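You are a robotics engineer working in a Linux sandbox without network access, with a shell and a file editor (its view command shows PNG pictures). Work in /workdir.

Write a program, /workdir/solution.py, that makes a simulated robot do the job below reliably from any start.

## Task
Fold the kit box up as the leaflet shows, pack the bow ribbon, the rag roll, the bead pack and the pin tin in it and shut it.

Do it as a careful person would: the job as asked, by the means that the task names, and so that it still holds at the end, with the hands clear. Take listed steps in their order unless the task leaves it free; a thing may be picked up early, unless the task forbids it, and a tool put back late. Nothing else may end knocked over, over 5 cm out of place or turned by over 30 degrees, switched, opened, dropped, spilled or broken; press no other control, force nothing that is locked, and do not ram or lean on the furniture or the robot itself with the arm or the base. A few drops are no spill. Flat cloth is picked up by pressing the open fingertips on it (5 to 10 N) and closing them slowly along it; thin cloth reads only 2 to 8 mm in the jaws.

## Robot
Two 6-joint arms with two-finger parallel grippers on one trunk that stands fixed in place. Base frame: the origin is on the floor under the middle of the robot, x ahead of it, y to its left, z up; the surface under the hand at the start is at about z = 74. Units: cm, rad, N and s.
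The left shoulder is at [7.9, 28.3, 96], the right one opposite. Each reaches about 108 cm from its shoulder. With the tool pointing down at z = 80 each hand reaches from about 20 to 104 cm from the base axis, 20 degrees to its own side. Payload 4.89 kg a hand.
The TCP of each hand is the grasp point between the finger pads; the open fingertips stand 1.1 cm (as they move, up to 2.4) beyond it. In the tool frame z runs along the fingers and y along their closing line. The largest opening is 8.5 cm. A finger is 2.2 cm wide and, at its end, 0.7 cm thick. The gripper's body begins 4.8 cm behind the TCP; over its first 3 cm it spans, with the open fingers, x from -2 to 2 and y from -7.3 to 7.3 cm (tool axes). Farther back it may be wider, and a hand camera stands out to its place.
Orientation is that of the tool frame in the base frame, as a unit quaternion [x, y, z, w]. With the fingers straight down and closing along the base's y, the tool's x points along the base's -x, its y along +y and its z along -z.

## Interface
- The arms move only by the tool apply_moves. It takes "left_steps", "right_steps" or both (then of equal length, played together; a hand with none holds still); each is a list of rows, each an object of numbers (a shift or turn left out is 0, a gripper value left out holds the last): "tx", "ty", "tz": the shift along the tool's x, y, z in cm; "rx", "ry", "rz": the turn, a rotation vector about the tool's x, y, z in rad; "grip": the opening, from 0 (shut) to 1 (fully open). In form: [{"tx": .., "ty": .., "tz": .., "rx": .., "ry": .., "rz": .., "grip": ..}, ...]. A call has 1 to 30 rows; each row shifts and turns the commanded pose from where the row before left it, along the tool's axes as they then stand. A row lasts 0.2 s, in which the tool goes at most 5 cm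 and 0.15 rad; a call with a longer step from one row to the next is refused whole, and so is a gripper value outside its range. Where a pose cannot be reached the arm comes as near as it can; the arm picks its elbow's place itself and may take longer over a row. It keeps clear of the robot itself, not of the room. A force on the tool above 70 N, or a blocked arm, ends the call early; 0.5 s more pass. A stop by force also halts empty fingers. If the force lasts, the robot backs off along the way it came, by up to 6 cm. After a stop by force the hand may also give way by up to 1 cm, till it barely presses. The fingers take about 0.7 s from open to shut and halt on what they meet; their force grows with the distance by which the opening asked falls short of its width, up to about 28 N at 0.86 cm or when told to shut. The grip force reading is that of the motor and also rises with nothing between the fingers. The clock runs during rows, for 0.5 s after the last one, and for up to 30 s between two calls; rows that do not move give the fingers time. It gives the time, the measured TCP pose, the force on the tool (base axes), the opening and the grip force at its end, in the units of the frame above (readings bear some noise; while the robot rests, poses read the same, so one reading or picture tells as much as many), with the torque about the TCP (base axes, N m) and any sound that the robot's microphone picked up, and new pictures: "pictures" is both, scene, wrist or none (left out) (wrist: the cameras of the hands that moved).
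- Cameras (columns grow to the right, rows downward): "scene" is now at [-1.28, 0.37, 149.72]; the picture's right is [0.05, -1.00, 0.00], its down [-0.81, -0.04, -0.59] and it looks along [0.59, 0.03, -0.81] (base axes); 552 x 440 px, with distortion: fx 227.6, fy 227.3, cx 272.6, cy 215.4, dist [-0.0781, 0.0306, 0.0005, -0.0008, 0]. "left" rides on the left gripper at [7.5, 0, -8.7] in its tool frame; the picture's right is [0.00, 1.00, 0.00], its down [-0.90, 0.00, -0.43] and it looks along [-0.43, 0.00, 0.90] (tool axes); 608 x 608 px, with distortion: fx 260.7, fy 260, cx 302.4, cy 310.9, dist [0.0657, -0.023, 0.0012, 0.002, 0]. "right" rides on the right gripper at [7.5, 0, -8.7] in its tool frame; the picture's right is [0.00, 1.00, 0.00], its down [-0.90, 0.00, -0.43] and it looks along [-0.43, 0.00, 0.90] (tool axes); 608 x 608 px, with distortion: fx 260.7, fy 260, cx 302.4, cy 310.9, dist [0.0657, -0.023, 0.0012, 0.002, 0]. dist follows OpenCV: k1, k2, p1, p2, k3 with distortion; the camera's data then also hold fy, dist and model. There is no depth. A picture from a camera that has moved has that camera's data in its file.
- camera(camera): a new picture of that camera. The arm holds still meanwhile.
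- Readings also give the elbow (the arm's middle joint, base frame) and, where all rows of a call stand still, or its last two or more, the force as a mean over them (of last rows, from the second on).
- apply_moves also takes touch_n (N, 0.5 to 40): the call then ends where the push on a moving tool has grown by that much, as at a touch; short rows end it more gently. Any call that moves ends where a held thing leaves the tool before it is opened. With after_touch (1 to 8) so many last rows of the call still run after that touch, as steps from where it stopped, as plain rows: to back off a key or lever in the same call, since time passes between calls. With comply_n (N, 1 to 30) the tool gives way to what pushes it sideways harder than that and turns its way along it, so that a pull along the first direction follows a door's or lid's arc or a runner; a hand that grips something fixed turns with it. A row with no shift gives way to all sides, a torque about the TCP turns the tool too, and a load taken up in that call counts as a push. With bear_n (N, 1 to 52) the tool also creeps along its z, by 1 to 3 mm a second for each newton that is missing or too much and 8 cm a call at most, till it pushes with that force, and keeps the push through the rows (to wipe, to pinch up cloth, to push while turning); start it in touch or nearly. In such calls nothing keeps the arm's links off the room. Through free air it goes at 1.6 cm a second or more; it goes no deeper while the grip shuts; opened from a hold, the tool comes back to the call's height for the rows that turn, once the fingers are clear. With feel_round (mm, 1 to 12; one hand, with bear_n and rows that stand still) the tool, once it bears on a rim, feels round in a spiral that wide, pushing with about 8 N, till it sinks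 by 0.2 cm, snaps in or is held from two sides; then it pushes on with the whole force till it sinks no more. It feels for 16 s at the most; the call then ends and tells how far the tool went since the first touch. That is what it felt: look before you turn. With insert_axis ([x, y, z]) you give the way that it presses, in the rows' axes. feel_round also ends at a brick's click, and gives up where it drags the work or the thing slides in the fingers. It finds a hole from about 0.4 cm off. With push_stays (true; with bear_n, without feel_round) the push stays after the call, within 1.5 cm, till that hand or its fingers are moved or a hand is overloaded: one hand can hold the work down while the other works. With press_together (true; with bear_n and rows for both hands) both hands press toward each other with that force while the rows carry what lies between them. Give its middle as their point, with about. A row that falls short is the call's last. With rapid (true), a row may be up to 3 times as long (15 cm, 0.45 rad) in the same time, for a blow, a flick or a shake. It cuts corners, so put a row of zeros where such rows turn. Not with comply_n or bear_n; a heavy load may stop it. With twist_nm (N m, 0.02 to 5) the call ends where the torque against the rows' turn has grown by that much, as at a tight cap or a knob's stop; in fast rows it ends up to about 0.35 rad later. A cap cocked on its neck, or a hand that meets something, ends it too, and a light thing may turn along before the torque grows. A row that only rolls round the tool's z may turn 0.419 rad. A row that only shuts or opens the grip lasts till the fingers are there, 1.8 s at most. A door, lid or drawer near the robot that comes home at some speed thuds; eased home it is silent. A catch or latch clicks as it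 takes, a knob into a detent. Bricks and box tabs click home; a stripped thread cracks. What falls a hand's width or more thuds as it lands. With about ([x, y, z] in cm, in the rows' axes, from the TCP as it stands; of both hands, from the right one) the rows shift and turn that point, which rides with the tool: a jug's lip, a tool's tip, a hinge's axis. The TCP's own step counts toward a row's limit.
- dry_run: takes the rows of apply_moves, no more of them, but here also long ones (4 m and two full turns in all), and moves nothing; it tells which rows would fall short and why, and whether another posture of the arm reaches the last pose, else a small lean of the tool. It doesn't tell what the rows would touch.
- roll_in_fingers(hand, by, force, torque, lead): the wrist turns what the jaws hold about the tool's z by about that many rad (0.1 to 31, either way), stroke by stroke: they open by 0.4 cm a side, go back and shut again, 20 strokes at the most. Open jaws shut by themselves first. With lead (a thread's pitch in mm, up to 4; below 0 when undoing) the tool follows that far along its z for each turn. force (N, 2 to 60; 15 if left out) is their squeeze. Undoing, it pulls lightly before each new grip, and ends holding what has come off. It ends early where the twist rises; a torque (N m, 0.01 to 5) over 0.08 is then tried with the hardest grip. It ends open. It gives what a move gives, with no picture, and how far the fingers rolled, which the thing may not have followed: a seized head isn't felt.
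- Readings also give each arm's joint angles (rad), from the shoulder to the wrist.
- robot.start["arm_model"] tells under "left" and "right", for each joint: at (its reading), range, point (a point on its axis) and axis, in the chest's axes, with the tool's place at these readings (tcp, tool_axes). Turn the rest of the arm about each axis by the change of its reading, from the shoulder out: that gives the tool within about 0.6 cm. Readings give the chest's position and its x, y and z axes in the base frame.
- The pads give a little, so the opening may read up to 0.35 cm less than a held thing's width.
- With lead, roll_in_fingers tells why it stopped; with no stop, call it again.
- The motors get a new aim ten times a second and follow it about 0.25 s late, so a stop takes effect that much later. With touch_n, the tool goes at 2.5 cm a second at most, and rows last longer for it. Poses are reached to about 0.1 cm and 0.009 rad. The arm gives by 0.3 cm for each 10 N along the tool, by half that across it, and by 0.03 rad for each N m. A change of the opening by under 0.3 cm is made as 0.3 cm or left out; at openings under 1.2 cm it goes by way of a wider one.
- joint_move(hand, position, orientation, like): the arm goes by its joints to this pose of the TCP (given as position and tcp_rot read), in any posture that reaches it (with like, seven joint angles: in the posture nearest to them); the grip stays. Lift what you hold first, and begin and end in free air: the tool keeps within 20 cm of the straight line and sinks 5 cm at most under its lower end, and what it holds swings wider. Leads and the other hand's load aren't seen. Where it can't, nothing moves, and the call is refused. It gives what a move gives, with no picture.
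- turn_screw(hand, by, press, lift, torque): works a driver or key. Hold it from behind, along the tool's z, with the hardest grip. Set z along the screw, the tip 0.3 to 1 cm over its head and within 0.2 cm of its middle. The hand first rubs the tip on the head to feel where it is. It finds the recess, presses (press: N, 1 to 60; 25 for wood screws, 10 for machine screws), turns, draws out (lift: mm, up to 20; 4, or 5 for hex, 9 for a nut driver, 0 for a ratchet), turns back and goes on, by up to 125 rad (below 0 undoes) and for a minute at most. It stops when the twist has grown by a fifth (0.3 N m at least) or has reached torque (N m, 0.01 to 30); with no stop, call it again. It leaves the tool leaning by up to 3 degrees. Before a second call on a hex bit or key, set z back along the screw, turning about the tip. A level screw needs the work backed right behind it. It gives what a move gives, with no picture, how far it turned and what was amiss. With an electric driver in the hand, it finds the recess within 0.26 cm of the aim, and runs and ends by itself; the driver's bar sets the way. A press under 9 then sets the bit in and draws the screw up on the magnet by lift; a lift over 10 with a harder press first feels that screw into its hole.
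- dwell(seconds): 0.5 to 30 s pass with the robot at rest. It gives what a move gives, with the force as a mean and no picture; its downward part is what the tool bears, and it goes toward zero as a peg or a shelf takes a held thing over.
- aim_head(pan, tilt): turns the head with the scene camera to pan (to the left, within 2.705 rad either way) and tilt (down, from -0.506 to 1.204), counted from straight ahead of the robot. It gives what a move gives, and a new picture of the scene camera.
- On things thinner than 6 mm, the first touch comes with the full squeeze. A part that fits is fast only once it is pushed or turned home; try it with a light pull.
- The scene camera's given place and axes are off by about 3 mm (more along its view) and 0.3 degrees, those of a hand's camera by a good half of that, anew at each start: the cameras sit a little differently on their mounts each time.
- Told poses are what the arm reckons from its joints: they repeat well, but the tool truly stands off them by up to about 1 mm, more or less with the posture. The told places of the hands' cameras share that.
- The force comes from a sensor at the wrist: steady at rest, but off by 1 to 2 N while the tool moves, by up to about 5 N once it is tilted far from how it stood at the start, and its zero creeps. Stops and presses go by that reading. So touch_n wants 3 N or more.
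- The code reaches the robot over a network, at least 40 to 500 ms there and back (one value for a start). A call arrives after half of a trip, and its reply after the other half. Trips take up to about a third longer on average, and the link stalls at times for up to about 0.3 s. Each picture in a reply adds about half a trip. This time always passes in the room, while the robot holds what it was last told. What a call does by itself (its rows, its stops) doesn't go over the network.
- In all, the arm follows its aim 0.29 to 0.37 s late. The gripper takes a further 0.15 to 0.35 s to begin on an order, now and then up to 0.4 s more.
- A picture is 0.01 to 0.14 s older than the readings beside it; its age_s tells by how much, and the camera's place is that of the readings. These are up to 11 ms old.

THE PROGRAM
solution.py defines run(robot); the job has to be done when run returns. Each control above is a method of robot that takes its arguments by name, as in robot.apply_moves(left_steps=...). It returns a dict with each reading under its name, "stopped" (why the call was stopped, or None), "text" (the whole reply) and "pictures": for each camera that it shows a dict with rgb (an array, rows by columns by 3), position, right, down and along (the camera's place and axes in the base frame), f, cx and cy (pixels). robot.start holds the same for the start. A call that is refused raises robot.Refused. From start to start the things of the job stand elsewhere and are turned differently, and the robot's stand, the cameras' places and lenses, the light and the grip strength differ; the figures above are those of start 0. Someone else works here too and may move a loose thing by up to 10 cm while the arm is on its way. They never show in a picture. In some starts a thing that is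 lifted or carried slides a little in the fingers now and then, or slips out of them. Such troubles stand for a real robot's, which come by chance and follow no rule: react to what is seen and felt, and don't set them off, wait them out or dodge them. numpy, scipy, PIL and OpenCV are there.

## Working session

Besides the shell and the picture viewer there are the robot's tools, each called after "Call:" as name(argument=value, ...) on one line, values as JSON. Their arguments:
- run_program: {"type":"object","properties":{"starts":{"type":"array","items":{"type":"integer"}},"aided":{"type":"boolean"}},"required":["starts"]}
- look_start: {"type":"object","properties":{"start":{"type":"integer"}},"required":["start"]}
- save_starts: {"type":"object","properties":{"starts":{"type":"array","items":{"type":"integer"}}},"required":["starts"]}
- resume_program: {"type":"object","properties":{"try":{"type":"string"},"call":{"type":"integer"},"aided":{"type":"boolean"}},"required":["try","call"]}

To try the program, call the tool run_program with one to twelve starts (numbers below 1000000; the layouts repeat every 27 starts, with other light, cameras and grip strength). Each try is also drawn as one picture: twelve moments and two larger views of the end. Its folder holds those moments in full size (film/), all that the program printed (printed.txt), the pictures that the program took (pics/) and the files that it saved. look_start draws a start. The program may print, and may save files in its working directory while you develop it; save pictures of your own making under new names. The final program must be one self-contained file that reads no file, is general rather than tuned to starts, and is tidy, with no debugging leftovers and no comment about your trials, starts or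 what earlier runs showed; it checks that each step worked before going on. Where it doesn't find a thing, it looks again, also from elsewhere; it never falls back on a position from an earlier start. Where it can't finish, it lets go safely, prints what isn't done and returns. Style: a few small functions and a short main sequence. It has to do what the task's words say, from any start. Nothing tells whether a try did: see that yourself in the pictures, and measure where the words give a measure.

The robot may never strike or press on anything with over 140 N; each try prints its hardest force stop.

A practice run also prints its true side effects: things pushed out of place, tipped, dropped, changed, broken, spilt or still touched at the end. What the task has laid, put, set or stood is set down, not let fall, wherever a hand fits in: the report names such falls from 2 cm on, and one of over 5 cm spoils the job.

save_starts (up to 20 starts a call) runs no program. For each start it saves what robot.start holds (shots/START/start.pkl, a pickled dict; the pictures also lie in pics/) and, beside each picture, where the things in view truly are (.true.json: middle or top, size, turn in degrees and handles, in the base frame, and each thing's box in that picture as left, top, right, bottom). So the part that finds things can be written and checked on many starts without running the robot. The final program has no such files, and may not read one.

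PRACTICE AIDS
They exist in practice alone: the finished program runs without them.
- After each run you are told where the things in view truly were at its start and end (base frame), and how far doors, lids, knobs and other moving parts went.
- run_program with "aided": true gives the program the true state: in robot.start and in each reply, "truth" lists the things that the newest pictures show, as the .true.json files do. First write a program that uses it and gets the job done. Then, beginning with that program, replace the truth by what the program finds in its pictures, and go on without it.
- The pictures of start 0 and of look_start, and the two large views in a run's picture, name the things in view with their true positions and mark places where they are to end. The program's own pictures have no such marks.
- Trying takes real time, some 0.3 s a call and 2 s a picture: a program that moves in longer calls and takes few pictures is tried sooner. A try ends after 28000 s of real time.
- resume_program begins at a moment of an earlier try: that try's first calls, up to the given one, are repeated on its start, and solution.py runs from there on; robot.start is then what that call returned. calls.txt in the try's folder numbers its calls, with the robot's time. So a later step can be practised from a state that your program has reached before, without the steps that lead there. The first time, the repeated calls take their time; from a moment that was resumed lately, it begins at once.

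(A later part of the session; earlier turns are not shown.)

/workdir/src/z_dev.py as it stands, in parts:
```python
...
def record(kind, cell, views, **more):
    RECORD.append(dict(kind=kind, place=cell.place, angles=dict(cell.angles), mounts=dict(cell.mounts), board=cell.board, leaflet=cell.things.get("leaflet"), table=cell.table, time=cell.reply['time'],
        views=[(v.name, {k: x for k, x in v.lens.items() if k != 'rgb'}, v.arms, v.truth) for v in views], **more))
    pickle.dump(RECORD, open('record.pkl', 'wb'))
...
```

```bash
cd /workdir && cat src/e_fold.py
```

```text
# ---------------------------------------------------------------- side walls, wings and flap

def astride(site, inner, tilt, gap):
    """Jaws across a crease, tilted inward, with the inner fingertip at (out, up) of it."""
    crease, way, axes = site
    R = rot(np.cross(way, Z), tilt) @ axes
    out, up = np.array(inner) + gap / 2 * np.array([cos(tilt), sin(tilt)])
    return crease * [1, 1, 0] + out * way + up * Z + 1.1 * np.sign(np.round(axes[2, 0], 3)) * R[:, 0], R, gap


def stroke(site, length, start, push=0.0):
    """One finger pins the card, the other sticks to a low panel's edge and lifts it as the hand tilts."""
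    inset, height = 7.9 - length * cos(start), max(length * sin(start), 0.2)
    poses = [astride(site, (-inset, 0.3), -2, 8.5)]
    for tilt in np.r_[[-2] * 6, np.arange(-2, 20, 1.0)]:
        tip = np.array([-inset, 0.3 + 0.7 * sin(max(tilt, 0))])
        foot = tip + height * np.array([-sin(tilt), cos(tilt)]) - [0, 0.15]
        along, squeeze = foot @ [cos(tilt), sin(tilt)], np.interp(tilt, [-2, 2, 20], [0.6, 1.1, 1.4])
        gap = np.sqrt(along ** 2 + length ** 2 - foot @ foot) - along
        poses.append(astride(site, tip + [(squeeze + push * sin(tilt)) / 2, -push], tilt, gap - squeeze))
    return poses


def scoop(site, length, start, lead=0.4, sink=0.5):
    """Pinch a panel between its edge and its inner face, so that it stands up in the jaws."""
    height = min(length * sin(start) - 0.3, 2.4)

    def at(angle, gap):
        width = (0.3 + height * cos(angle)) / sin(angle)
        middle = length * cos(angle) + 0.15 * sin(angle) - width / 2
        return astride(site, (middle - gap / 2, length * sin(angle) - height - sink), 0, gap)
    angles = np.arange(start, 90.1, 0.5)
    widths = (0.3 + height * cos(angles)) / sin(angles)
    gaps = np.arange(widths[0] - lead, 1.2, -0.33)
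    poses, angle = [at(start, widths[0] + 1.6)] + [at(start, gaps[0] if len(gaps) else 0.0)] * 6, start
    for gap in gaps[1:]:
        poses.append(at(angle, gap))
        angle = np.interp(-gap - lead, -widths, angles)
        poses.append(at(angle, gap))
    return poses + [at(a, 0.0) for a in np.r_[angle, np.linspace(angle, 90, 10)]], length - height - sink / 2


def bend(site, radius, angle):
    """Shut jaws on a panel's faces."""
    return astride(site, (radius * cos(angle), 0.15 + radius * sin(angle)), angle - 90, 0.0)


def on_edge(site, length, angle, press):
    """Shut fingertips pressed on a panel's edge."""
    press = np.interp(angle, [95, 140], [press, 0.15])
    return astride(site, (length * cos(angle), 0.15 + length * sin(angle) + 0.15 * abs(cos(angle)) - press), 0, 0.0)


def span(name):
    """How far a panel reaches from its crease."""
    return ((PANELS[name].outline - PANELS[name].crease) @ PANELS[name].way).max()


def raising(angles, name, tilt):
    parent, middle, way, _ = PANELS[name]
    across, length, jobs = np.cross(Z, way), span(name), []
    for at, camera, lean in itertools.product((0,) if name in WINGS else (0, -3, 3), (1, -1), (-24, -12, 0, 12, 24)):
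        site = middle + at * across, way, rot(way, lean) @ upright(camera * across)
        first, *_, last = stroke(site, length, 0)
        poses = [raised(first, 7), first, last, scoop(site, length, 22)[0][0], bend(site, length - 1.6, tilt)]
        jobs.append(Option(abs(lean) / 15 + abs(at) / 10, poses, site))
    return Task(angles, jobs, touched=family(name), resting=(name, parent))


def lift_edge(cell, hand, site, length, start):
    """Make a stroke that bears on the card with about 24 N."""
    first = stroke(site, length, start)[0]
    cell.work(hand, [raised(first, z) for z in (3, 1.2, 0.5, 0.2, -0.1, -0.4, -0.7, -0.9)], step=2)
    push = 0.9 * np.clip(24 / max(cell.force(hand)[2], 1), 0.7, 1.7)
    cell.work(hand, stroke(site, length, start, push)[1:])
    tip, R, _ = cell.aim[hand]
    cell.move(hand, [(tip + push * Z, R, 8.5)] * 4 + posed([raised(first, 7)], cell.place))


def bend_over(cell, hand, site, length, start, tilt, hold):
    (first, *poses), radius = scoop(site, length, start)
    tilts = [bend(site, radius, angle) for angle in np.linspace(90, tilt, 12)]
    cell.work(hand, [raised(first, 5), raised(first, 1), first], step=2)
    cell.work(hand, poses + tilts[:1] * 2 + tilts)
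    cell.wait(hold)
    free = gaping(tilts[0], 4 if tilt > 140 else 6)
    cell.work(hand, tilts[::-2] + tilts[:1] + [free] * 5 + [raised(free, 6)])


def topple(cell, hand, site, length, start, end):
    """Press on a standing panel's edge with about 8 N and drag it inward and down."""
    first = on_edge(site, length, start, 0.35)
    cell.work(hand, [raised(first, 3)] * 5 + [raised(first, 0.8)], step=2)
    idle = cell.force(hand)[2]
    cell.work(hand, [first] * 3, step=0.4)
    press = 0.35 * np.clip(8 / max(cell.force(hand)[2] - idle, 1), 1, 2)
    poses = [on_edge(site, length, angle, press) for angle in np.r_[start, np.linspace(start, end, 28)]]
    cell.work(hand, poses)
    cell.wait(0.5 if end < 170 else 15)
    cell.work(hand, [raised(pose, 0.5 + press - 0.35) for pose in poses[:5:-3]] + [raised(first, 6)])


def fold_up(cell, name, least, tilt, hold, end):
    """Lift a panel by strokes, bend it over in the jaws, and press it farther if it still springs back too far."""
    length = span(name)
    for _ in range(14):
        if cell.angles[name] >= least:
            return
        choice = approach(cell, raising(cell.angles, name, tilt))
        hand, site, start = choice.hand, choice.job.data, max(cell.angles[name], 0)
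        if length * sin(start) < 1.7:
            lift_edge(cell, hand, site, length, start)
            expected = start + 9
        elif start < least - 16 or not end:
            tilt += 1.6 * (least + 6 - start) * (start > least - 16)
            bend_over(cell, hand, site, length, start, tilt, hold)
            expected = 0.6 * (tilt - 15) + hold / 6
        else:
            topple(cell, hand, site, length, start, end)
            expected, end = 0.6 * (end - 15), min(end + 4, 172)
        look(cell, hand, **{name: expected})
    raise Failed(f'the {name} does not stand')


def raise_sides(cell):
    """The side that is the easier to get at comes first, since the box can only be turned by a standing wall."""
    for name in sorted(SIDES, key=lambda side: -best_slide(cell, [raising(cell.angles, side, 149)])[0]):
        fold_up(cell, name, 82, 149, 30, 160)


# ---------------------------------------------------------------- ears

def pin_options(spots):
    """Open fingertips on the card, leaning about their closing line with the camera on top."""
    options = []
    for (x, y), way, lean in itertools.product(spots, range(0, 360, 30), (10, 25, 38)):
        R = rot(np.cross(Z, heading(way)), lean) @ upright(-heading(way))
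        pose = np.array([x, y, 0.3 + 1.1 * sin(lean)]) - 1.1 * cos(lean) * heading(way), R, 8.0
        options.append(Option(lean / 100, [raised(pose, 7), pose]))
    return options


def pin(cell, hand, pose):
    """Press the card onto the table; the push stays while the other hand works."""
    cell.work(hand, [raised(pose, 1.5), raised(pose, 0.05)], step=2)
    cell.move(hand, [cell.aim[hand]] * 8, bear_n=25, push_stays=True, insert_axis=(pose[1].T @ -Z).tolist())


def ear_grip(name, angles, turn, camera, lean):
    """Jaws on an ear's faces, with the fingers along its crease."""
    _, crease, way, _ = PANELS[name]
    out = np.sign(crease[0]) * X
    grip = crease + 5.2 * way, rot(Z, lean) @ np.column_stack([camera * way, np.cross(-out, camera * way), -out]), 0.0
    return carried([grip], *folded(name, {**angles, name: turn}))[0]


def turning_in(angles, name, over):
    jobs = []
    for camera, lean in itertools.product((1, -1), (0, 15, -15)):
        path = [ear_grip(name, angles, turn, camera, lean) for turn in np.linspace(angles[name], over, 24)]
        above, clear = (backed(gaping(ear_grip(name, angles, turn, camera, lean), 3), 7) for turn in (angles[name], 97))
        jobs.append(Option(abs(lean) / 15, [above] + path[::4] + [path[-1], clear], path))
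    pins = pin_options(itertools.product((-4, 4), (-17.5, 19, 27)))
    return Task(angles, jobs, pins, touched=(name, PANELS[name].parent), resting=('inner',))


def fold_ear(cell, name, over=157):
    """Roll an ear inward in the jaws, while the other hand keeps the box from turning along."""
    corner = PANELS[name].crease * Y + PANELS[PANELS[name].parent].crease * X
    for _ in range(4):
        start = cell.angles[name]
        if start >= 88:
            return
        _, _, hand, job, hold = approach(cell, turning_in(cell.angles, name, over))
        path, end = job.data, int(np.interp(97, [start, over], [0, 23]))
        pin(cell, OTHER[hand], hold.poses[1])
        cell.work(hand, [gaping(path[0], 3)] + path[:1] * 5, step=2)
        lifted = [raised(turned(pose, corner, X, 1.5 * np.sign(corner[1])), 0.25) for pose in path]
        cell.work(hand, lifted)
        cell.wait(12)
        free = gaping(path[end], 3)
        cell.work(hand, lifted[:end:-1] + [path[end]] + [free] * 4 + [backed(free, 7)])
        cell.work(OTHER[hand], [raised(hold.poses[1], 1.5), hold.poses[0]], step=2)
        look(cell, hand, **{name: 0.65 * (over - 15)})
        over = min(over + 5, 167) if cell.angles[name] > 70 else over
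    if cell.angles[name] < 88:
        raise Failed(f'the {name} does not stay in')


# ---------------------------------------------------------------- front and back wall

def tipping(angles, wall):
    """The grip is high and near the pivot and bears on the table, so that the box tips even if it slips in the jaws."""
    _, pivot, ahead, _ = PANELS[wall]
    axis, turns, jobs = np.cross(Z, ahead), np.linspace(0, 92, 31), []
    for name, camera, lean in itertools.product(SIDES, (1, -1), (45, 53, 35, 25)[:4 if wall == 'front' else 2]):
        _, crease, way, _ = PANELS[name]
        R, t = folded(name, angles)
        grip = R @ (crease + 2.9 * way + 7.5 * ahead) + t, R @ np.column_stack([camera * Y, np.cross(-way, camera * Y), -way]), 0.0
        grip = turned(grip, grip[0], R @ Z * np.sign(R[0, 2] * axis[0]), -lean)
        path = [raised(turned(grip, pivot, axis, turn), -min(turn / 50, 0.25)) for turn in turns]
        jobs.append(Option(abs(lean - 45) / 30, [gaping(shifted(backed(grip, 2), 4.5 * R @ way), 3)] + path[::6], path))
    tips = [(rot(axis, turn), pivot - rot(axis, turn) @ pivot) for turn in np.r_[0, turns[::6]]]
    return Task(angles, jobs, touched=SIDES + EARS + (wall,), resting=(wall,), tips=tips)


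def tip_over(cell, wall, least):
    """Hold a side wall and tip the box onto its front or back wall, so that the table folds that wall."""
    for _ in range(4):
        if cell.angles[wall] >= least:
            return
        _, _, hand, (_, (above, *_), path), _ = approach(cell, tipping(cell.angles, wall))
        free = gaping(path[0], 3)
        cell.work(hand, [backed(free, 2), free] + path[:1] * 6, step=2)
        cell.work(hand, path[1:])
        cell.wait(20)
        cell.work(hand, path[::-1] + [free] * 5 + [backed(free, 2), above])
        look(cell, hand, **{wall: 38})
    if cell.angles[wall] < least - 6:
        raise Failed(f'the {wall} wall does not rise')


def on_inner(front, top, inner, along, lift):
    return on_panel('inner', dict(zip(ROLL, (front, top, inner))), np.array([0, -15.14 - along, -lift]))


def finger_on(state, camera):
    """state: the three creases, distance along the inner wall, lift off it, lean, gap, finger (-1 outer, 1 inner)."""
    *spot, lean, gap, finger = state
    turn = rot(X, -lean)
    return on_inner(*spot) - finger * gap / 2 * turn @ Y, turn @ upright(camera * X), gap


def gripping(front, top, inner, along=3.3, gap=0):
    return front, top, inner, along, -0.15, front + top + inner - 90, gap, 0


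def squeezing(front, top, inner, less):
    """One fingertip on the inner wall and one on the front wall, equally far from their fold."""
    line = on_inner(front, top, inner, 3.5, 0) - on_panel('front', {'front': front}, np.array([0, -11, 0]))
    return front, top, inner, 3.5, -0.2, -np.degrees(np.arctan2(line[2], line[1])), norm(line) - less, 1


# States of the front wall and the hand, and the rows to each, till the inner wall hangs in the box.
ROLLING = [(gripping(88, 12, 12), 12), (gripping(91, 35, 29), 10), ((91, 35, 29, 3.3, 0, 65, 0.3, -1), 1),
           ((91, 36, 30, 3.3, 0, 64, 3, -1), 8), ((91, 42, 33, 3.3, 0, 20, 3, -1), 10), ((91, 45, 35, 3.3, 0, -15, 3, -1), 8),
           ((91, 45, 35, 3.3, 0, -15, 0, -1), 10), ((91, 45, 35, 3.3, 0, 0, 0, 1), 5), ((91, 45, 38, 3.3, 0, -2, 3, 1), 10),
           ((90, 90, 25, 3.3, -0.3, 18, 3, 1), 10), ((90, 70, 15, 3.3, 0, 0, 3, 1), 8), ((90, 70, 15, 3.3, 0, -2, 6.5, 1), 10),
           ((90, 72, 16, 3.3, 0, -35, 6.5, 1), 8), (squeezing(90, 76, 18, 0.2), 4), (squeezing(90, 90, 35, 0.5), 8),
           (squeezing(90, 90, 60, 0.5), 8)]


def pinching(camera, height, gap):
    return np.array([0, -8.82 + max(gap - 1, 0) / 2, height]), upright(camera * X), gap


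def rolling_in(angles):
    now = [angles[name] for name in ROLL]
    states = [gripping(*now, 9, 3), gripping(*now, gap=3), gripping(*now)] + [state for state, _ in ROLLING]
    jobs = [Option(0, [finger_on(state, camera) for state in states], camera) for camera in (1, -1)]
    return Task(angles, jobs, touched=ROLL + EARS[:2])


def roll_in(cell):
    """Roll the inner wall over the ears, pinch it against the front wall and press its tabs into their slots."""
    for _ in range(3):
        _, _, hand, (_, (_, around, grip, *_), camera), _ = approach(cell, rolling_in(cell.angles))
        cell.work(hand, [around] + [grip] * 5, step=2)
        state = gripping(*(cell.angles[name] for name in ROLL))
        for key, n in ROLLING:
            cell.work(hand, [finger_on(s, camera) for s in between([state, key], n)])
            state = key
        cell.work(hand, [pinching(camera, z, 3.2) for z in (2.2, 2.2, 2.2, 1.5, 0.9, 0.9)]
                  + [pinching(camera, 0.8, gap) for gap in (2.8, 2.4, 2, 1.6, 1.2, 0, 0, 0, 0, 0, 0)])
        shut = pinching(camera, 0.8, 0)
        for lean in (0, 0, 6, -6, 0, 6, -6, 0):
            if cell.reply[hand + '_finger_gap'] > 1.15:
                cell.work(hand, [turned(shut, shut[0], X, lean)] * 12)
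        cell.work(hand, [gaping(shut, 5)] * 4 + [raised(gaping(shut, 5), 9)])
        top = np.array([0, -8.7, 4.0]), upright(camera * X), 0.0
        cell.work(hand, [raised(top, 5)] * 4 + [raised(top, 2), top, top, raised(top, 7)], step=0.7)
        look(cell, hand, front=90, top=90, inner=90)
        if locked(cell.angles):
            return cell.angles.update(dict.fromkeys(SIDES + EARS[:2] + ROLL, 90.0))
    raise Failed('the inner wall does not lock')


# ---------------------------------------------------------------- the lid

def lifting_lid(angles):
    states = between([(angles['back'], angles['lid']), (40, 56)], 14) + between([(40, 56), (42, 25)], 7)
    jobs = []
    for wing, camera, lean, y in itertools.product(WINGS, (1, -1), (30, 40, 50, 60), (21, 23, 25)):
        grip = np.array([PANELS[wing].crease[0], y, 0.6 + 1.1 * sin(lean)]), rot(X, -lean) @ upright(camera * Y), 0.0
        path = [raised(carried([grip], *folded('lid', {'back': back, 'lid': lid}))[0], 0.05)
                for back, lid in [(angles['back'], angles['lid'])] + states]
        R, t = folded('lid', {'back': 42, 'lid': 25})
        path.append(turned(path[-1], R @ PANELS[wing].crease + t, R @ np.cross(PANELS[wing].way, Z), 10))
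        clear = backed(gaping(path[-1], 3.5), 7)
        jobs.append(Option(lean / 100, [backed(gaping(path[0], 3), 7)] + path[:15:7] + [clear], path))
    return Task(angles, jobs, touched=LID)


def raise_lid(cell):
    """Take the lid by a wing and bend it up, so that it can be pushed from behind."""
    for _ in range(3):
        if cell.angles['back'] + cell.angles['lid'] > 52:
            return
        _, _, hand, (_, (*_, clear), path), _ = approach(cell, lifting_lid(cell.angles))
        cell.work(hand, [gaping(path[0], 3)] + path[:1] * 5, step=2)
        cell.work(hand, path[1:] + [gaping(path[-1], 3.5)] * 4 + [clear])
        look(cell, hand, back=42, lid=22)
    if cell.angles['back'] + cell.angles['lid'] < 45:
        raise Failed('the lid does not rise')


def leaning(point, lean, aside):
    """Both fingertips against something from behind."""
    turn = rot(X, -lean)
    return point + aside * X + 1.1 * turn @ Y, turn @ upright(Y), 7.0


def behind_lid(state, aside):
    """On the lid's back, or on its top edge while that stands out farther."""
    back, total, along, lean = state
    point, edge = on_panel('lid', {'back': back, 'lid': total - back}, np.array([[0, 14.45 + along, 0], [0, 31.9, 0]]))
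    return leaning(np.array([0, max(point[1], edge[1]), point[2]]), lean, aside)


def on_flap(state, camera):
    """The lower fingertip on the flap's outer face, 3 cm from the lid."""
    total, flap, tilt, slack = state
    gap = min(3 * sin(flap) / sin(180 - total + tilt) + slack, 8.5)
    point = on_panel('flap', {'back': 90, 'lid': total - 90, 'flap': flap}, np.array([0, 34.75, 0]))
    return point + gap / 2 * rot(X, tilt) @ Y, rot(X, tilt) @ upright(camera * X), gap


def on_lid(state, camera):
    total, tilt, gap = state
    point = on_panel('lid', {'back': 90, 'lid': total - 90}, np.array([0, 27.8, 0]))
    return point - gap / 2 * rot(X, tilt) @ Y, rot(X, tilt) @ upright(camera * X), gap


def closing(angles):
    back, total, flap = angles['back'], angles['back'] + angles['lid'], angles['flap']
    keys = [(back, total, 15, 0)] + [key for key in ((62, 90, 14.5, 0), (88, 128, 14.3, 0), (90, 138, 12, 10), (90, 148, 7.5, 20))
                                     if key[1] > min(total + 5, 147)]
    pins = []
    for aside in (0, 2.5, -2.5):
        push = [behind_lid(state, aside) for state in keys[:1] + between(keys, 7)]
        first, stop = shifted(push[0], 1.5 * Y), leaning(np.array([0, 9.35, 4.3]), 15, aside)
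        pins.append(Option(abs(aside) / 5, [backed(first, 6), first, push[-1], stop], push))
    tuck = [(148, flap, 30, 2), (151, flap + 6, 30, 2), (151, 85, 30, 2), (151, 108, 30, 1), (160, 108, 30, 0.4), (168.5, 108, 30, 0.3)]
    jobs = []
    for camera in (1, -1):
        poses = [on_flap(state, camera) for state in tuck]
        down = [on_lid(state, camera) for state in between([(168.5, 30, poses[-1][2]), (170, 15, 5.2), (175, 8, 5.5), (181.5, 8, 5.5)], 7)]
        paths = [on_flap(state, camera) for state in tuck[:1] + between(tuck, 7)], down
        jobs.append(Option(0, [backed(poses[0], 6)] + poses + down[-1:] + [raised(down[-1], 7)], paths))
    return Task(angles, jobs, pins, touched=LID, held=LID)


def back_out(cell, hand, path):
    """Go back along a path from where the hand was stopped."""
    at = norm(stack(posed(path, cell.place))[0] - cell.aim[hand][0]).argmin()
    cell.work(hand, path[at::-1], step=2)


def shut_lid(cell):
    """One hand pushes the lid over and then backs the box; the other tucks the flap in and presses the lid down."""
    for _ in range(3):
        _, _, hand, (_, (above, *_, clear), (tuck, down)), (_, (_, first, _, stop), push) = approach(cell, closing(cell.angles))
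        rear = OTHER[hand]
        cell.work(rear, [first] + push)
        cell.angles.update(back=90, lid=58)
        measure(cell, [cell.view(hand), cell.view(rear)], {})
        cell.work(hand, tuck[:8], step=2)
        cell.work(rear, [shifted(stop, Y + 4 * Z), shifted(stop, Y), stop], step=2)
        cell.work(hand, tuck[8:22])
        tucked = cell.work(hand, tuck[22:] + down[:-4], touch_n=10)
        if tucked:
            cell.work(hand, down[-4:])
        cell.work(rear, [shifted(stop, Y), shifted(stop, 8 * Y + Z)], step=2)
        if tucked:
            cell.wait(30)
            cell.work(hand, [raised(down[-1], 1)], step=0.2)
            cell.work(hand, [clear], step=1)
            look(cell, hand, back=88, lid=91, flap=89)
        else:
            back_out(cell, hand, [above] + tuck + down)
            look(cell, hand, back=50, lid=40, flap=72)
        if cell.angles['back'] + cell.angles['lid'] > 175:
            return
    raise Failed('the lid does not stay shut')
```

```bash
cd /workdir && cat src/f_pack.py src/g_main.py src/z_dev.py; echo ------; cat mock.py replay.py; echo -----; cat ed.py rec.py; cat exp.py | head -50
```

```text
# ---------------------------------------------------------------- packing

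SLOTS = [np.array([x, y, 0.3]) for y in (3, -3.5) for x in (3.6, -3.6)]
SPARE_SLOTS = [np.array([x, y, 0.3]) for y in (4.8, 0, -3.8) for x in (5, 0, -5)]


def packed(cell, name):
    """Whether a good was seen in the box, clear of where the flap and the wings go in."""
    if name not in cell.goods:
        return False
    outline = unplaced(placed(good_outline(name), cell.goods[name]), cell.place)
    return depth_inside(rectangle(-9.1, 9.1, -7.3, 8.9), outline).min() > 0


def avoid_goods(cell, but=None):
    cell.avoid(goods=np.concatenate([NOTHING] + [good_points(name, place) for name, place in cell.goods.items() if name != but]))


def note_goods(cell, view, near):
    """Note the goods that a picture shows round a point, on the board, in the box or on the table."""
    for name, (score, (point, yaw)) in find_goods(view, near, cell.table).items():
        if score > (0.55 if name == 'rag roll' else 0.65):
            boxed = depth_inside(PANELS['base'].outline, unplaced(point, cell.place)) > 0
            under = 0.3 if boxed else 0.9 if depth_inside(BOARD, unplaced(point, cell.board)) > -4 else 0
            cell.goods[name] = point + under * Z, yaw
    avoid_goods(cell)


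def seek(cell, hand, names, *first):
    """Look for goods from above: at the given points, the board, the box and all round them."""
    middle = (cell.board[0] + cell.place[0]) / 2
    around = [middle + far * heading(way) for far in (20, 40) for way in range(0, 360, 60)]
    for spot in [*first, cell.board[0], cell.place[0], middle] + [spot for spot in around if depth_inside(cell.table, spot) > 0]:
        if all(name in cell.goods for name in names):
            return
        try:
            note_goods(cell, view_from(cell, hand, unplaced(spot, cell.place) * [1, 1, 0] + 3 * Z, 0, 32, (8, 25, 40)), spot)
        except Failed:
            continue
    lost = [name for name in names if name not in cell.goods]
    if lost:
        raise Failed(f'the {lost[0]} is not to be seen')


def grasps(cell, name, place, turns, play):
    """Options for the jaws round a good at a place of the box frame, clear of the other goods."""
    others = [unplaced(placed(good_outline(other), at), cell.place) for other, at in cell.goods.items() if other != name]
    for turn, lean in itertools.product(turns, (0, 20, -20, 35, -35)):
        width, R = GOODS[name][1 - turn // 90 % 2], upright(heading(place[1] + turn)) @ rot(Y, lean)
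        pose = place[0] + (1.6 + abs(sin(lean))) * Z + 1.2 * R[:, 2], R, width + play
        jaws = placed(sheet(rectangle(-1.4, 1.4, -pose[2] / 2 - 0.9, pose[2] / 2 + 0.9)), (pose[0], place[1] + turn))
        if all(depth_inside(outline, jaws).max() < 0 for outline in others):
            yield Option(abs(lean) / 40, [raised(pose, 7.8), pose], (lean, width))


def takes(cell, name):
    point, yaw = cell.goods[name]
    turns = range(0, 360, 90 if name == 'bead pack' else 30)
    return list(grasps(cell, name, (unplaced(point, cell.place), yaw - cell.place[1]), turns, 2))


def puts(cell, name):
    """Options at the good's own slot in the box, or at any other that is free."""
    own, others = SLOTS[list(GOODS).index(name)], [unplaced(at[0], cell.place) for other, at in cell.goods.items() if other != name]
    slots = [(0, own)] + [(1, slot) for slot in SLOTS if slot is not own] + [(1.5, slot) for slot in SPARE_SLOTS]
    return [option._replace(cost=option.cost + cost) for cost, slot in slots if all(norm((slot - at)[:2]) > 6 for at in others)
            for option in grasps(cell, name, (slot, 90 * (GOODS[name][0] == GOODS[name][1])), (0, 90, 180, 270), 0.9)]


def putting(cell, name):
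    """The task of setting a good into the box, for the hands and grasps that can also take it."""
    card, options = standing(card_points(cell.angles)), takes(cell, name)
    able = {hand: {rated.option.data for rated in cell.ranked(hand, options, cell.place, card, ()) if rated.room > 0.3} for hand in SIDE}
    hands = [hand for hand in SIDE if len(able[hand]) >= max(map(len, able.values())) / 2]
    common = set.intersection(*(able[hand] for hand in hands)) or able[hands[0]]
    return Task(cell.angles, [put for put in puts(cell, name) if put.data in common and put.cost < 1], hands=hands)


def carrying(cell, name):
    pairs = itertools.product(takes(cell, name), puts(cell, name))
    jobs = [Option(take.cost + put.cost, take.poses + put.poses, take.data[1]) for take, put in pairs if take.data == put.data]
    return Task(cell.angles, sorted(jobs, key=lambda job: job.cost)[:1500])


def transfer(cell, hand, take, path, put, width):
    """Grip a good, carry it along a path, and lower it till it touches, wherever that path has ended."""
    def holding():
        return abs(cell.reply[hand + '_finger_gap'] - width) < 0.6
    cell.move(hand, [gaping(take, width - 1.5)] * 6)
    if holding():
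        cell.move(hand, [gaping(pose, width - 1.5) for pose in path + [raised(put, 2.5)] * 2], step=2.5, holding=True)
    if holding():
        cell.move(hand, [raised(cell.aim[hand], put[0][2] - 0.2 - cell.aim[hand][0][2])], touch_n=5, holding=True)


def carry(cell, name):
    """Set a good into the box, if a last look shows it where it was; gives the hand and where the good should now be."""
    avoid_goods(cell, but=name)
    choice = cell.choose(carrying(cell, name), cell.place)
    cell.bring(choice)
    hand, (_, poses, width), (point, yaw) = choice.hand, choice.job, cell.goods.pop(name)
    over, take, above, put = posed(poses, cell.place)
    path = cell.route(hand, above, load=2.5)
    note_goods(cell, cell.view(hand), point)
    now, turn = cell.goods.get(name, (NOTHING[0], 0))
    if path and norm(now - point) < 1.3 and abs(sin(turn - yaw)) < 0.15:
        del cell.goods[name]
        take = shifted(take, now - point)
        if cell.move(hand, [shifted(over, now - point), take], touch_n=8):
            transfer(cell, hand, take, [over] + path, put, width)
        free = gaping(cell.aim[hand], width + 0.9)
        cell.move(hand, [free] * 5 + [raised(free, max(0, TABLE + 9 - free[0][2]))], step=2.5)
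        point = free[0]
        note_goods(cell, cell.view(hand), point)
    return hand, point


def pack(cell):
    """Carry the goods into the box, till one look shows all of them there."""
    hand, spots = 'left', ()
    for _ in range(3):
        cell.goods.clear()
        seek(cell, hand, GOODS, *spots)
        loose = [name for name in GOODS if not packed(cell, name)]
        if not loose:
            cell.goods.clear()
            return avoid_goods(cell)
        make_room(cell, *(putting(cell, name) for name in loose))
        for name in [name for name in loose for _ in range(5)]:
            if not packed(cell, name):
                hand, spot = carry(cell, name)
                seek(cell, hand, [name], spot)
        look(cell, hand)
        spots = cell.place[0],
    raise Failed('the goods do not stay in the box')


# ---------------------------------------------------------------- the job

def stand_clear(cell):
    """Open both hands and take them away."""
    for hand in SIDE:
        tip, R, gap = cell.aim[hand]
        if tip[2] < TABLE + 20:
            free = tip, R, min(gap + 2, 8.5)
            cell.move(hand, [free] * 4 + [backed(free, 8)], step=2)
    for hand in SIDE:
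        path = cell.route(hand, parking(hand, 25))
        if path:
            cell.move(hand, path)


def run(robot):
    cell = Cell(robot)
    steps = [('find the kit', survey, ()), ('raise the sides', raise_sides, ())]
    steps += [(f'turn the {name} in', fold_ear, (name,)) for name in EARS]
    steps += [('raise the front wall', tip_over, ('front', 35)), ('lock the front wall', roll_in, ())]
    steps += [(f'raise the {name}', fold_up, (name, 88, 146, 0.5, 168)) for name in WINGS]
    steps += [('bend the flap', fold_up, ('flap', 58, 132, 0.5, 0)), ('raise the back wall', tip_over, ('back', 28)),
              ('pack the goods', pack, ()), ('raise the lid', raise_lid, ()), ('shut the lid', shut_lid, ())]
    for k, (_, step, details) in enumerate(steps):
        try:
            step(cell, *details)
        except (Failed, robot.Refused) as reason:
            print(f'Stopped because {reason}. Not done:', ', '.join(name for name, _, _ in steps[k:]))
            break
    stand_clear(cell)


# ---------------------------------------------------------------- DEV
import pickle, sys, time
np.set_printoptions(precision=1, suppress=True, linewidth=200)
TRUE, RECORD, VERBOSE = {}, [], ('shut_lid',)
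TNAME = {'front': 'front wall', 'top': 'wall top', 'inner': 'inner wall', 'back': 'back wall', 'flap': 'lid flap', 'left wing': 'left lid wing', 'right wing': 'right lid wing'}
PIVOT = {'base': (0, 0), 'front': (0, -9.16), 'top': (0, -14.46), 'inner': (0, -15.14), 'back': (0, 9.16), 'lid': (0, 14.45), 'flap': (0, 31.75), 'left side': (-10.15, 0), 'right side': (10.15, 0), 'left wing': (-9.7, 23.1), 'right wing': (9.7, 23.1),
 'left front ear': (-12.88, -8.82), 'right front ear': (12.88, -8.82), 'left back ear': (-12.88, 8.82), 'right back ear': (12.88, 8.82)}
SHORT = {n: ''.join(w[0] for w in n.split()) if ' ' in n else n[:2] for n in PANELS}
def tname(n): return 'kit box' if n == 'base' else 'kit box ' + TNAME.get(n, n)
_shown = Cell.shown
def shown(self, camera):
    v = _shown(self, camera); tr = self.reply.get('truth') or []
    if isinstance(tr, dict): tr = tr.get('things', [])
    v.truth = {t['name']: t for t in tr}; TRUE.update(v.truth); v.time = self.reply['time']
    return v
Cell.shown = shown
def true_state(cell, views):
    new = {}
    for v in views: new.update(v.truth)
    angles = dict(cell.angles); known = {n: new[tname(n)]['now'] for n in PANELS if n != 'base' and tname(n) in new}
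    angles.update(known); P, Q = [], []
    for n, (parent, crease, way, _) in PANELS.items():
        t = new.get(tname(n))
        if t: P.append(on_panel(parent or 'base', angles, np.array([*PIVOT[n], 0.15]))[:2]); Q.append(t.get('pivot', t['centre'])[:2])
    if len(P) < 3: return None, angles, known
    P, Q = np.array(P), np.array(Q); p, q = P - P.mean(0), Q - Q.mean(0)
    yaw = np.degrees(np.arctan2((p[:, 0] * q[:, 1] - p[:, 1] * q[:, 0]).sum(), (p * q).sum()))
    yaw = cell.place[1] + (yaw - cell.place[1] + 180) % 360 - 180
    return (np.r_[Q.mean(0) - rot(Z, yaw)[:2, :2] @ P.mean(0), TABLE], yaw), angles, known
def record(kind, cell, views, **more):
    RECORD.append(dict(kind=kind, place=cell.place, angles=dict(cell.angles), mounts=dict(cell.mounts), board=cell.board, leaflet=cell.things.get("leaflet"), table=cell.table, time=cell.reply['time'],
        views=[(v.name, {k: x for k, x in v.lens.items() if k != 'rgb'}, v.arms, v.truth) for v in views], **more))
    pickle.dump(RECORD, open('record.pkl', 'wb'))
def say(cell, *a): print('[%.0f]' % cell.reply['time'], *a, flush=True)
_move = Cell.move
def move(self, hand, poses, step=4.5, holding=False, **options):
    done = _move(self, hand, poses, step, holding, **options)
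    extra = [l for l in self.reply['text'].split('\n') if l and not l.startswith(('time', 'left_', 'right_', 'chest', 'head', 'left joints', 'right joints')) and not l.startswith('stops so far')]
    if 'touch_n' not in options: extra = [l for l in extra if 'changed by as much' not in l]
    f = sys._getframe(1); f = f.f_back if f.f_code.co_name in ('work', 'move') else f
    if extra and ('bear_n' not in options or not done): say(self, '   !', hand, f.f_code.co_name, f.f_lineno, ' | '.join(extra)[:200], self.force(hand) @ rot(Z, self.place[1]))
    elif norm(self.force(hand)) > 45 or f.f_code.co_name in VERBOSE: say(self, '   ! force', hand, f.f_code.co_name, f.f_lineno, self.force(hand) @ rot(Z, self.place[1]), 'gap %.1f' % self.reply[hand + '_finger_gap'])
    return done
Cell.move = move
_approach = approach
def approach(cell, task):
    c = _approach(cell, task); say(cell, sys._getframe(1).f_code.co_name, c.hand, 'room %.1f cost %.1f' % (c.room, c.job.cost)); return c
_slide = slide
def slide(cell, step):
    say(cell, 'slide', step); goal = stepped(cell.place, step); _slide(cell, step)
    say(cell, '   short by', (goal[0] - cell.place[0])[:2], '%.0f' % (goal[1] - cell.place[1]))
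def changes(a, b): return ' '.join('%s=%.0f' % (SHORT[n], b[n]) for n in PANELS if abs(a[n] - b[n]) > 2)
_measure, _fit, _unmoved, _note_goods, _transfer, SCORES = measure, fit, unmoved, note_goods, transfer, []
def fit(*a):
    out = _fit(*a); SCORES.append(out[0]); return out
def measure(cell, views, expected):
    before, old = cell.place, {**cell.angles, **{n: -99 for n in expected}}; SCORES.clear()
    place, angles, known = true_state(cell, views)
    record('measure', cell, views, expected=expected, true=(place, known), trust=cell.trust)
    ok = _measure(cell, views, expected); err = ''
    if place:
        d = np.r_[unplaced(cell.place[0], place)[:2], cell.place[1] - place[1]]
        err = ' '.join('%s:%.0f/%.0f' % (SHORT[n], cell.angles[n], a) for n, a in known.items() if abs(cell.angles[n] - a) > 3.5) + (' OFF %s' % d if norm(d * [1, 1, 0.4]) > 0.3 else '')
    say(cell, '      ', changes(old, cell.angles) if ok else 'NO FIT', 'moved %.1f %.1f %.1f' % (*unplaced(cell.place[0], before)[:2], cell.place[1] - before[1]), 's', *['%.2f' % s for s in SCORES], '|| ' + err if err else '')
    return ok
def unmoved(cell, hand, least=0.5):
    ok = _unmoved(cell, hand, least); views = [cell.shown(hand)]; place, angles, known = true_state(cell, views)
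    record('glance', cell, views, true=(place, known))
    if not ok: say(cell, '   glance says moved', place and (place[0] - cell.place[0])[:2])
    return ok
def note_goods(cell, view, near):
    old = dict(cell.goods); _note_goods(cell, view, near); record('goods', cell, [view], near=near, goods=dict(cell.goods)); out = []
    for n, p in cell.goods.items():
        t = view.truth.get(n)
        if old.get(n) is not p: out.append(n.split()[-1][:3] + ('*' if packed(cell, n) else '') + (' err %s' % (p[0] - t['centre'])[:2] if t and norm((p[0] - t['centre'])[:2]) > 0.6 else '') + (' jump %.1f' % norm(old[n][0] - p[0]) if n in old and norm(old[n][0] - p[0]) > 1.3 else ''))
    say(cell, '   goods', sys._getframe(1).f_code.co_name, ', '.join(out))
def transfer(cell, hand, take, path, put, width):
    _transfer(cell, hand, take, path, put, width); say(cell, 'transfer', hand, width, 'gap %.1f' % cell.reply[hand + '_finger_gap'], 'high %.1f' % (cell.aim[hand][0] - put[0])[2], cell.force(hand))
_stand_clear = stand_clear
def stand_clear(cell):
    import traceback
    say(cell, 'END', changes(dict.fromkeys(PANELS, 0), cell.angles), 'cpu %.0f' % time.process_time()); _stand_clear(cell)
import builtins, os
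LOG = open('log.txt', 'w') if os.path.basename(sys.argv[0]) != '-c' and not os.path.exists('src') else sys.stdout
def say(cell, *a): print('[%.0f]' % cell.reply['time'], *a, flush=True, file=LOG)
def restore(robot, run):
    cell = Cell(robot); past = [r for r in pickle.load(open(f'/workdir/runs/{run}/record.pkl', 'rb')) if r['time'] <= robot.start['time'] + 0.5]
    last = [r for r in past if r['kind'] == 'measure'][-1]
    cell.place, cell.angles, cell.board, cell.mounts = last['true'][0] or last['place'], {**last['angles'], **last['true'][1]}, last['board'], last['mounts']; cell.trust = last.get('trust', cell.trust)
    for r in past:
        for v in r['views']: TRUE.update(v[3])
    leaf = TRUE.get('box leaflet')
    cell.avoid(board=placed(sheet(BOARD + 0.9 * Z), cell.board), goods=placed(sheet(rectangle(-3, 3, -15.5, 15.5, 3.4)), cell.board))
    if 'leaflet' in last: cell.avoid(leaflet=last['leaflet']); cell.table = last['table']
    return cell
def traced(cell, hand, poses, every=2, step=4.5, tag='', pics=()):
    for i in range(0, len(poses), every):
        cell.work(hand, poses[i:i + every], step)
        got = unplaced(cell.measured(hand)[0], cell.place) - poses[i:i + every][-1][0]
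        say(cell, tag, i, cell.force(hand) @ rot(Z, cell.place[1]), 'tq', 100 * np.array(cell.reply[hand + '_wrist_torque']) @ rot(Z, cell.place[1]), 'gap %.2f ff %.0f' % (cell.reply[hand + '_finger_gap'], cell.reply[hand + '_finger_force']), 'off mm', 10 * got)
        if i in pics:
            v = cell.view(hand); say(cell, '    ', {SHORT[n]: round(v.truth[tname(n)]['now']) for n in PANELS if n != 'base' and tname(n) in v.truth})
------
"""Offline walk through the whole job with a robot that follows every row."""
import sys, time, pickle, os, glob, traceback
import numpy as np
src=''.join(open(f).read() for f in sorted(glob.glob('src/[a-f]_*.py')))
exec(compile(src,'all','exec'))
from devutil import truth, start
np.set_printoptions(precision=1, suppress=True)
LOG=[]
class Robot:
    def __init__(s, st): s.start=dict(st); s.start.pop('pictures')
    def dwell(s, seconds): return s.start
def move(self, hand, poses, step=4.5, holding=False, **o):
    sp,j=arm_spheres(hand,poses); ap=apart(sp,arm_spheres(OTHER[hand],[self.aim[OTHER[hand]]])[0]).min()
    fx=(self.fixtures.query(sp[:,4:])[0]-RADII[4:]).min()
    if os.environ.get('DBG') and j.min()<-0.2: print(hand,j,wrist_roll(hand,*stack(poses)))
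    if min(j.min(),ap,fx)<-0.2: LOG.append('!%s j%.1f a%.1f f%.1f'%(sys._getframe(2).f_code.co_name,j.min(),ap,fx))
    self.rows_=getattr(self,'rows_',0)+len(list(self.rows(hand,poses,step)))
    self.aim[hand]=poses[-1]; self.reply[hand+'_finger_gap']=0.9
    f=sys._getframe(1)
    if f.f_code.co_name=='transfer':
        v=f.f_back.f_locals; self.reply[hand+'_finger_gap']=v['width']
        if o.get('touch_n')==5: self.true_goods[v['name']]=(poses[-1][0]-1.2*poses[-1][1][:,2])*[1,1,0]+74.3*Z,self.place[1]; LOG.append('%s%.1f/%.1f'%(hand[0],v['choice'].room,v['choice'].job.cost))
    return True
Cell.move=move; Cell.view=lambda self,c: None
measure=lambda cell,views,expected: True
unmoved=lambda cell,hand,least=0: True
_slide=slide
def slide(cell,step):
    LOG.append('slide%s'%step); _slide(cell,step)
_approach=approach
def approach(cell,task,*later):
    c=_approach(cell,task,*later); LOG.append('%s%.1f'%(c.hand[0],c.room)); return c
def explain(cell,task):
    for hand in task.hands:
      for h,opts,card in ((hand,task.jobs,task.untouched),(OTHER[hand],task.pins,task.card)):
        rows=[]
        for o in opts:
            P=posed(o.poses,cell.place); sp,room=cell.room(h,P,cell.place,card,task.tips); j=arm_spheres(h,P)[1]
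            th=cell.fixtures.query(sp)[0]-RADII; th[:,:4]+=1
            rows.append((room.min(),room,j,th.min(1),th.argmin(1)))
        if rows: print('   ',h,'job' if opts is task.jobs else 'pin','room %s joints %s things %s %s'%max(rows,key=lambda r:r[0])[1:])
_choose=Cell.choose
def choose(self,task,place):
    self.last=task; return _choose(self,task,place)
Cell.choose=choose
def layout(s):
    if not os.path.exists('layouts.pkl'): raise SystemExit('no layouts')
    return pickle.load(open('layouts.pkl','rb'))[s]
def note_goods(cell,view,near):
    for n,p in cell.true_goods.items():
        if norm((p[0]-near)[:2])<24: cell.goods[n]=p
    avoid_goods(cell)
def walk(s):
    L=layout(s); cell=Cell(Robot(start(s))); cell.place=L['box']; cell.table=L['table']; cell.true_goods=dict(L['goods']); cell.board=L['board']
    cell.avoid(board=placed(sheet(BOARD+0.9*Z),L['board']),leaflet=leaflet_points(L['leaflet']),goods=placed(sheet(rectangle(-3, 3, -15.5, 15.5, 3.4)), cell.board))
    steps=[(raise_sides,)]+[(fold_ear,n) for n in EARS]+[(tip_over,'front',35),(roll_in,)]+[(fold_up,n,88,146,0.5,168) for n in WINGS]+[(fold_up,'flap',58,132,0.5,0),(tip_over,'back',28),*[(pack,)]*int(os.environ.get('PACK',1)),(raise_lid,),(shut_lid,)]
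    if os.environ.get('ONLY'):
        steps=steps[-3:]; cell.angles.update({**dict.fromkeys(SIDES+EARS+ROLL+WINGS,90.),'flap':71,'back':33})
    t=time.time(); LOG.clear()
    try:
        for f,*a in steps:
            LOG.append('| '+(''.join(w[0] for w in a[0].split()) if a else f.__name__[:4])+':'); f(cell,*a)
        LOG.append('OK')
    except Failed as e: explain(cell,cell.last); LOG.append('FAILED %s in %s'%(e,[f.name for f in traceback.extract_tb(sys.exc_info()[2])][1:]))
    out=[]
    for l in LOG:
        if not out or out[-1]!=l: out.append(l)
    print(s,' '.join(out),'%.0fs %d rows'%(time.time()-t,cell.rows_),flush=True); return cell
if __name__=='__main__':
    for s in (map(int,sys.argv[1:]) if sys.argv[1:] else range(27)): walk(s)
"""Cell from a record, with the mock robot."""
import os,sys
from mock import *
import mock
def from_record(run, k=-1, kind='measure'):
    R=pickle.load(open(f'runs/{run}/record.pkl','rb')); r=[r for r in R if r['kind']==kind][k]; s=int(run.split('start')[1])%27
    cell=Cell(Robot(start(s))); cell.place,cell.angles,cell.board,cell.table=r['place'],dict(r['angles']),r['board'],r['table']
    if r['true'][0]: cell.place=r['true'][0]
    cell.angles.update(r['true'][1]); cell.true_goods=dict(layout(s)['goods'])
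    cell.avoid(board=placed(sheet(BOARD+0.9*Z),cell.board),leaflet=r['leaflet'],goods=placed(sheet(rectangle(-3, 3, -15.5, 15.5, 3.4)), cell.board))
    if hasattr(cell,'walls'): cell.walls=far_edges(cell.table)
    for h in SIDE: cell.aim[h]=parking(h,55)
    return cell,R
-----
def sub(f,a,b):
    s=open(f).read(); assert s.count(a)==1,(f,a,s.count(a)); open(f,'w').write(s.replace(a,b))
def cut(f,a,b,new):
    s=open(f).read(); i=s.index(a); j=s.index(b,i) if b else len(s); open(f,'w').write(s[:i]+new+s[j:])
import glob,json,pickle,os,time,sys
import numpy as np, cv2
src=''.join(open(f).read() for f in sorted(glob.glob('src/[a-f]_*.py')))
exec(compile(src,'all','exec'))
np.set_printoptions(precision=2, suppress=True, linewidth=200)
SHORT = {n: ''.join(w[0] for w in n.split()) if ' ' in n else n[:2] for n in PANELS}
RUNS=sorted(glob.glob('runs/080_start*')+glob.glob('runs/081_start*'))
class C: pass
def blank_cell():
    c=C(); c.mounts={k:np.zeros(6) for k in ('scene','left','right')}; c.trust=np.eye(12)/0.18**2; c.angles=dict.fromkeys(PANELS,0.0); return c
def records(run):
    R=pickle.load(open(run+'/record.pkl','rb')); J=[(f,json.load(open(f))) for f in sorted(glob.glob(run+'/pics/*.json'))]; k=0
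    for r in R:
        r['files']=[]
        for name,lens,arms,truth in r['views']:
            c=[i for i,(f,j) in enumerate(J) if f.endswith(name+'.json') and abs(np.array(j['position'])-lens['position']).max()<0.011 and abs(j['age_s']-lens['age_s'])<0.0011]
            i=min(c,key=lambda i:abs(i-k-1)); k=i; r['files'].append(J[i][0][:-5]+'.png')
    return R
def views_of(r,cell):
    out=[]
    for (name,lens,arms,truth),f in zip(r['views'],r['files']):
        v=View(name,{**lens,'rgb':cv2.imread(f)[:,:,::-1]},arms,cell.mounts[name]); v.truth=truth; v.file=f; out.append(v)
    return out
def draw(views,place,angles,path='m1.png',scale=2,size=620,cols=2):
    ims=[]
    for v in views:
        im=cv2.resize(np.ascontiguousarray(v.lens['rgb'][:,:,::-1]),None,fx=scale,fy=scale,interpolation=cv2.INTER_CUBIC); px=np.array([[304,304.]])
        for _,P,W,o in sighted([v],place,angles,PANELS):
            w,m=nearest(*edges(v,P,W,4)[:2],1.5); px=v.project(P)
            for p,k in zip((px+0.5)*scale-0.5,w): cv2.circle(im,tuple(np.int32(p*8)),8,(0,255,0) if k>0.45 else (0,0,255),-1,cv2.LINE_AA,3)
        lo,hi=px.min(0)*scale-20,px.max(0)*scale+20; s=int(min((hi-lo).max(),608*scale)); c=np.clip((lo+hi)/2-s/2,0,608*scale-s).astype(int)
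        im=cv2.resize(im[c[1]:c[1]+s,c[0]:c[0]+s],(size,size),interpolation=cv2.INTER_AREA); cv2.putText(im,v.file[-22:-4],(5,15),0,0.5,(0,255,255),1); ims.append(im)
    while len(ims)%cols: ims.append(0*ims[0])
    im=np.vstack([np.hstack(ims[i:i+cols]) for i in range(0,len(ims),cols)])
    if path: cv2.imwrite(path,im)
    return im
def stroke2(site, length, start, push, more, outward):
    inset, height = 7.9 - length * cos(start), max(length * sin(start), 0.2)
    poses = [astride(site, (-inset, 0.3), -2, 8.5)]
    for tilt in np.r_[[-2] * 5, np.arange(-2, 20, 1.0)]:
        tip = np.array([-inset, 0.3 + 0.7 * sin(max(tilt, 0))])
        foot = tip + height * np.array([-sin(tilt), cos(tilt)]) - [0, 0.15]
        along = foot @ [cos(tilt), sin(tilt)]
        gap = np.sqrt(along ** 2 + length ** 2 - foot @ foot) - along
        squeeze = 0.6 + more * np.interp(tilt, [-2, 2, 20], [0, 0.6, 1])
        poses.append(astride(site, tip + [squeeze / 2 + outward * push * sin(tilt), -push], tilt, gap - squeeze))
    return poses
VAR = [(24, 0.8, 0.5)]
def lift_edge(cell, hand, site, length, start):
    force, more, outward = VAR[0]
    first = stroke2(site, length, start, 1, more, outward)[0]
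    cell.work(hand, [raised(first, z) for z in (3, 1.2, 0.5, 0.2, -0.1, -0.4, -0.7, -0.9)], step=2)
    f = cell.force(hand)[2]; push = 0.9 * np.clip(force / max(f, 1), 0.8, 1.8)
    first, *poses = stroke2(site, length, start, push, more, outward)
    cell.work(hand, [raised(first, -push)] + poses)
    v = cell.view(hand); t = v.truth.get(tname(NAME[0]))
    say(cell, '   ', NAME[0], 'start %.0f f %.0f push %.2f' % (start, f, push), 'end', cell.force(hand) @ rot(Z, cell.place[1]), 'gap %.2f/%.2f ff %.0f' % (cell.reply[hand + '_finger_gap'], poses[-1][2], cell.reply[hand + '_finger_force']), 'TOP', t and t['now'], 'lean %.0f' % np.degrees(np.arcsin(site[2][2, 0])))
    cell.work(hand, [gaping(raised(poses[-1], push), 8.5)] * 4 + [raised(first, 7)])
NAME = ['left side']
def run(robot):
    cell = Cell(robot); survey(cell)
    names = sorted(SIDES, key=lambda side: -best_slide(cell, [raising(cell.angles, side, 149)])[0]) + ['left wing', 'right wing', 'flap']
    for name in names:
        NAME[0] = name; length = span(name)
        try:
            for k in range(4):
                if length * sin(cell.angles[name]) > 1.7: break
                task = raising(cell.angles, name, 110)
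                if name not in SIDES and cell.choose(task, cell.place).room < 0.3: break
                choice = approach(cell, task); start = max(cell.angles[name], 0)
                lift_edge(cell, choice.hand, choice.job.data, length, start)
                look(cell, choice.hand, **{name: start + 9})
        except Failed as e: say(cell, e)
def run(robot):
    cell = restore(robot, '086_start46'); name = NAME[0] = 'right side'; length = span(name); start = 3
    cell.aim['right'] = cell.measured('right'); tip, R, gap = posed([cell.aim['right']], inverse(cell.place))[0]
    say(cell, tip, R.ravel(), gap, cell.reply['right_joint angles'])
    site = PANELS[name].crease + round(tip[1]) * Y, X, upright(np.sign(R[1, 0]) * Y); hand = 'right'
    first = stroke2(site, length, start, 1, 0.8, 0.5)[0]
    cell.work(hand, [raised(first, z) for z in (3, 1.2, 0.5, 0.2, -0.1, -0.4, -0.7, -0.9)], step=2)
    first, *poses = stroke2(site, length, start, 1.05, 0.8, 0.5)
    traced(cell, hand, [raised(first, -1.05)] + poses[:5], 6, tag='shut', pics=(0,))
    traced(cell, hand, poses[5:14], 1, tag='tilt', pics=(2, 4, 6))
```

```bash
cd /workdir && : > exp.py && cp -r src src_bak_1620 && cat > t30.py <<'E'
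import pickle,glob,numpy as np,cv2
from scipy.spatial import ConvexHull
np.set_printoptions(precision=2,suppress=True,linewidth=200)
L=pickle.load(open('layouts.pkl','rb'))
for run in sorted(glob.glob('runs/08[0-4]_start*')):
    try: R=pickle.load(open(run+'/record.pkl','rb'))
    except Exception as e: continue
    s=int(run.split('start')[1])%27
    out=[]
    for T in (R[-1]['table'],L[s]['table']):
        box=cv2.boxPoints(cv2.minAreaRect(np.float32(T[:,:2]))); E=ConvexHull(box).equations
        out.append(' '.join('%4.0f:%4.0f'%(np.degrees(np.arctan2(e[1],e[0])),e[2]) for e in sorted(E,key=lambda e:np.arctan2(e[1],e[0]))))
    print(run[5:],s,out[0],' | ',out[1])
E
python3 t30.py; ls runs | tail -30
```

```text
081_start32
081_start33
081_start34
081_start36
081_start38
081_start43
081_start45
081_start46
082_start30
083_start34
084_start30
084_start31
084_start33
084_start34
084_start36
084_start43
084_start45
084_start46
084_start47
084_start48
084_start49
084_start52
085_start34
085_start46
085_start49
086_start34
086_start46
086_start48
086_start49
087_start46Traceback (most recent call last):
  File "/workdir/t30.py", line 10, in <module>
    for T in (R[-1]['table'],L[s]['table']):
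              ~~~~~^^^^^^^^^
KeyError: 'table'
```

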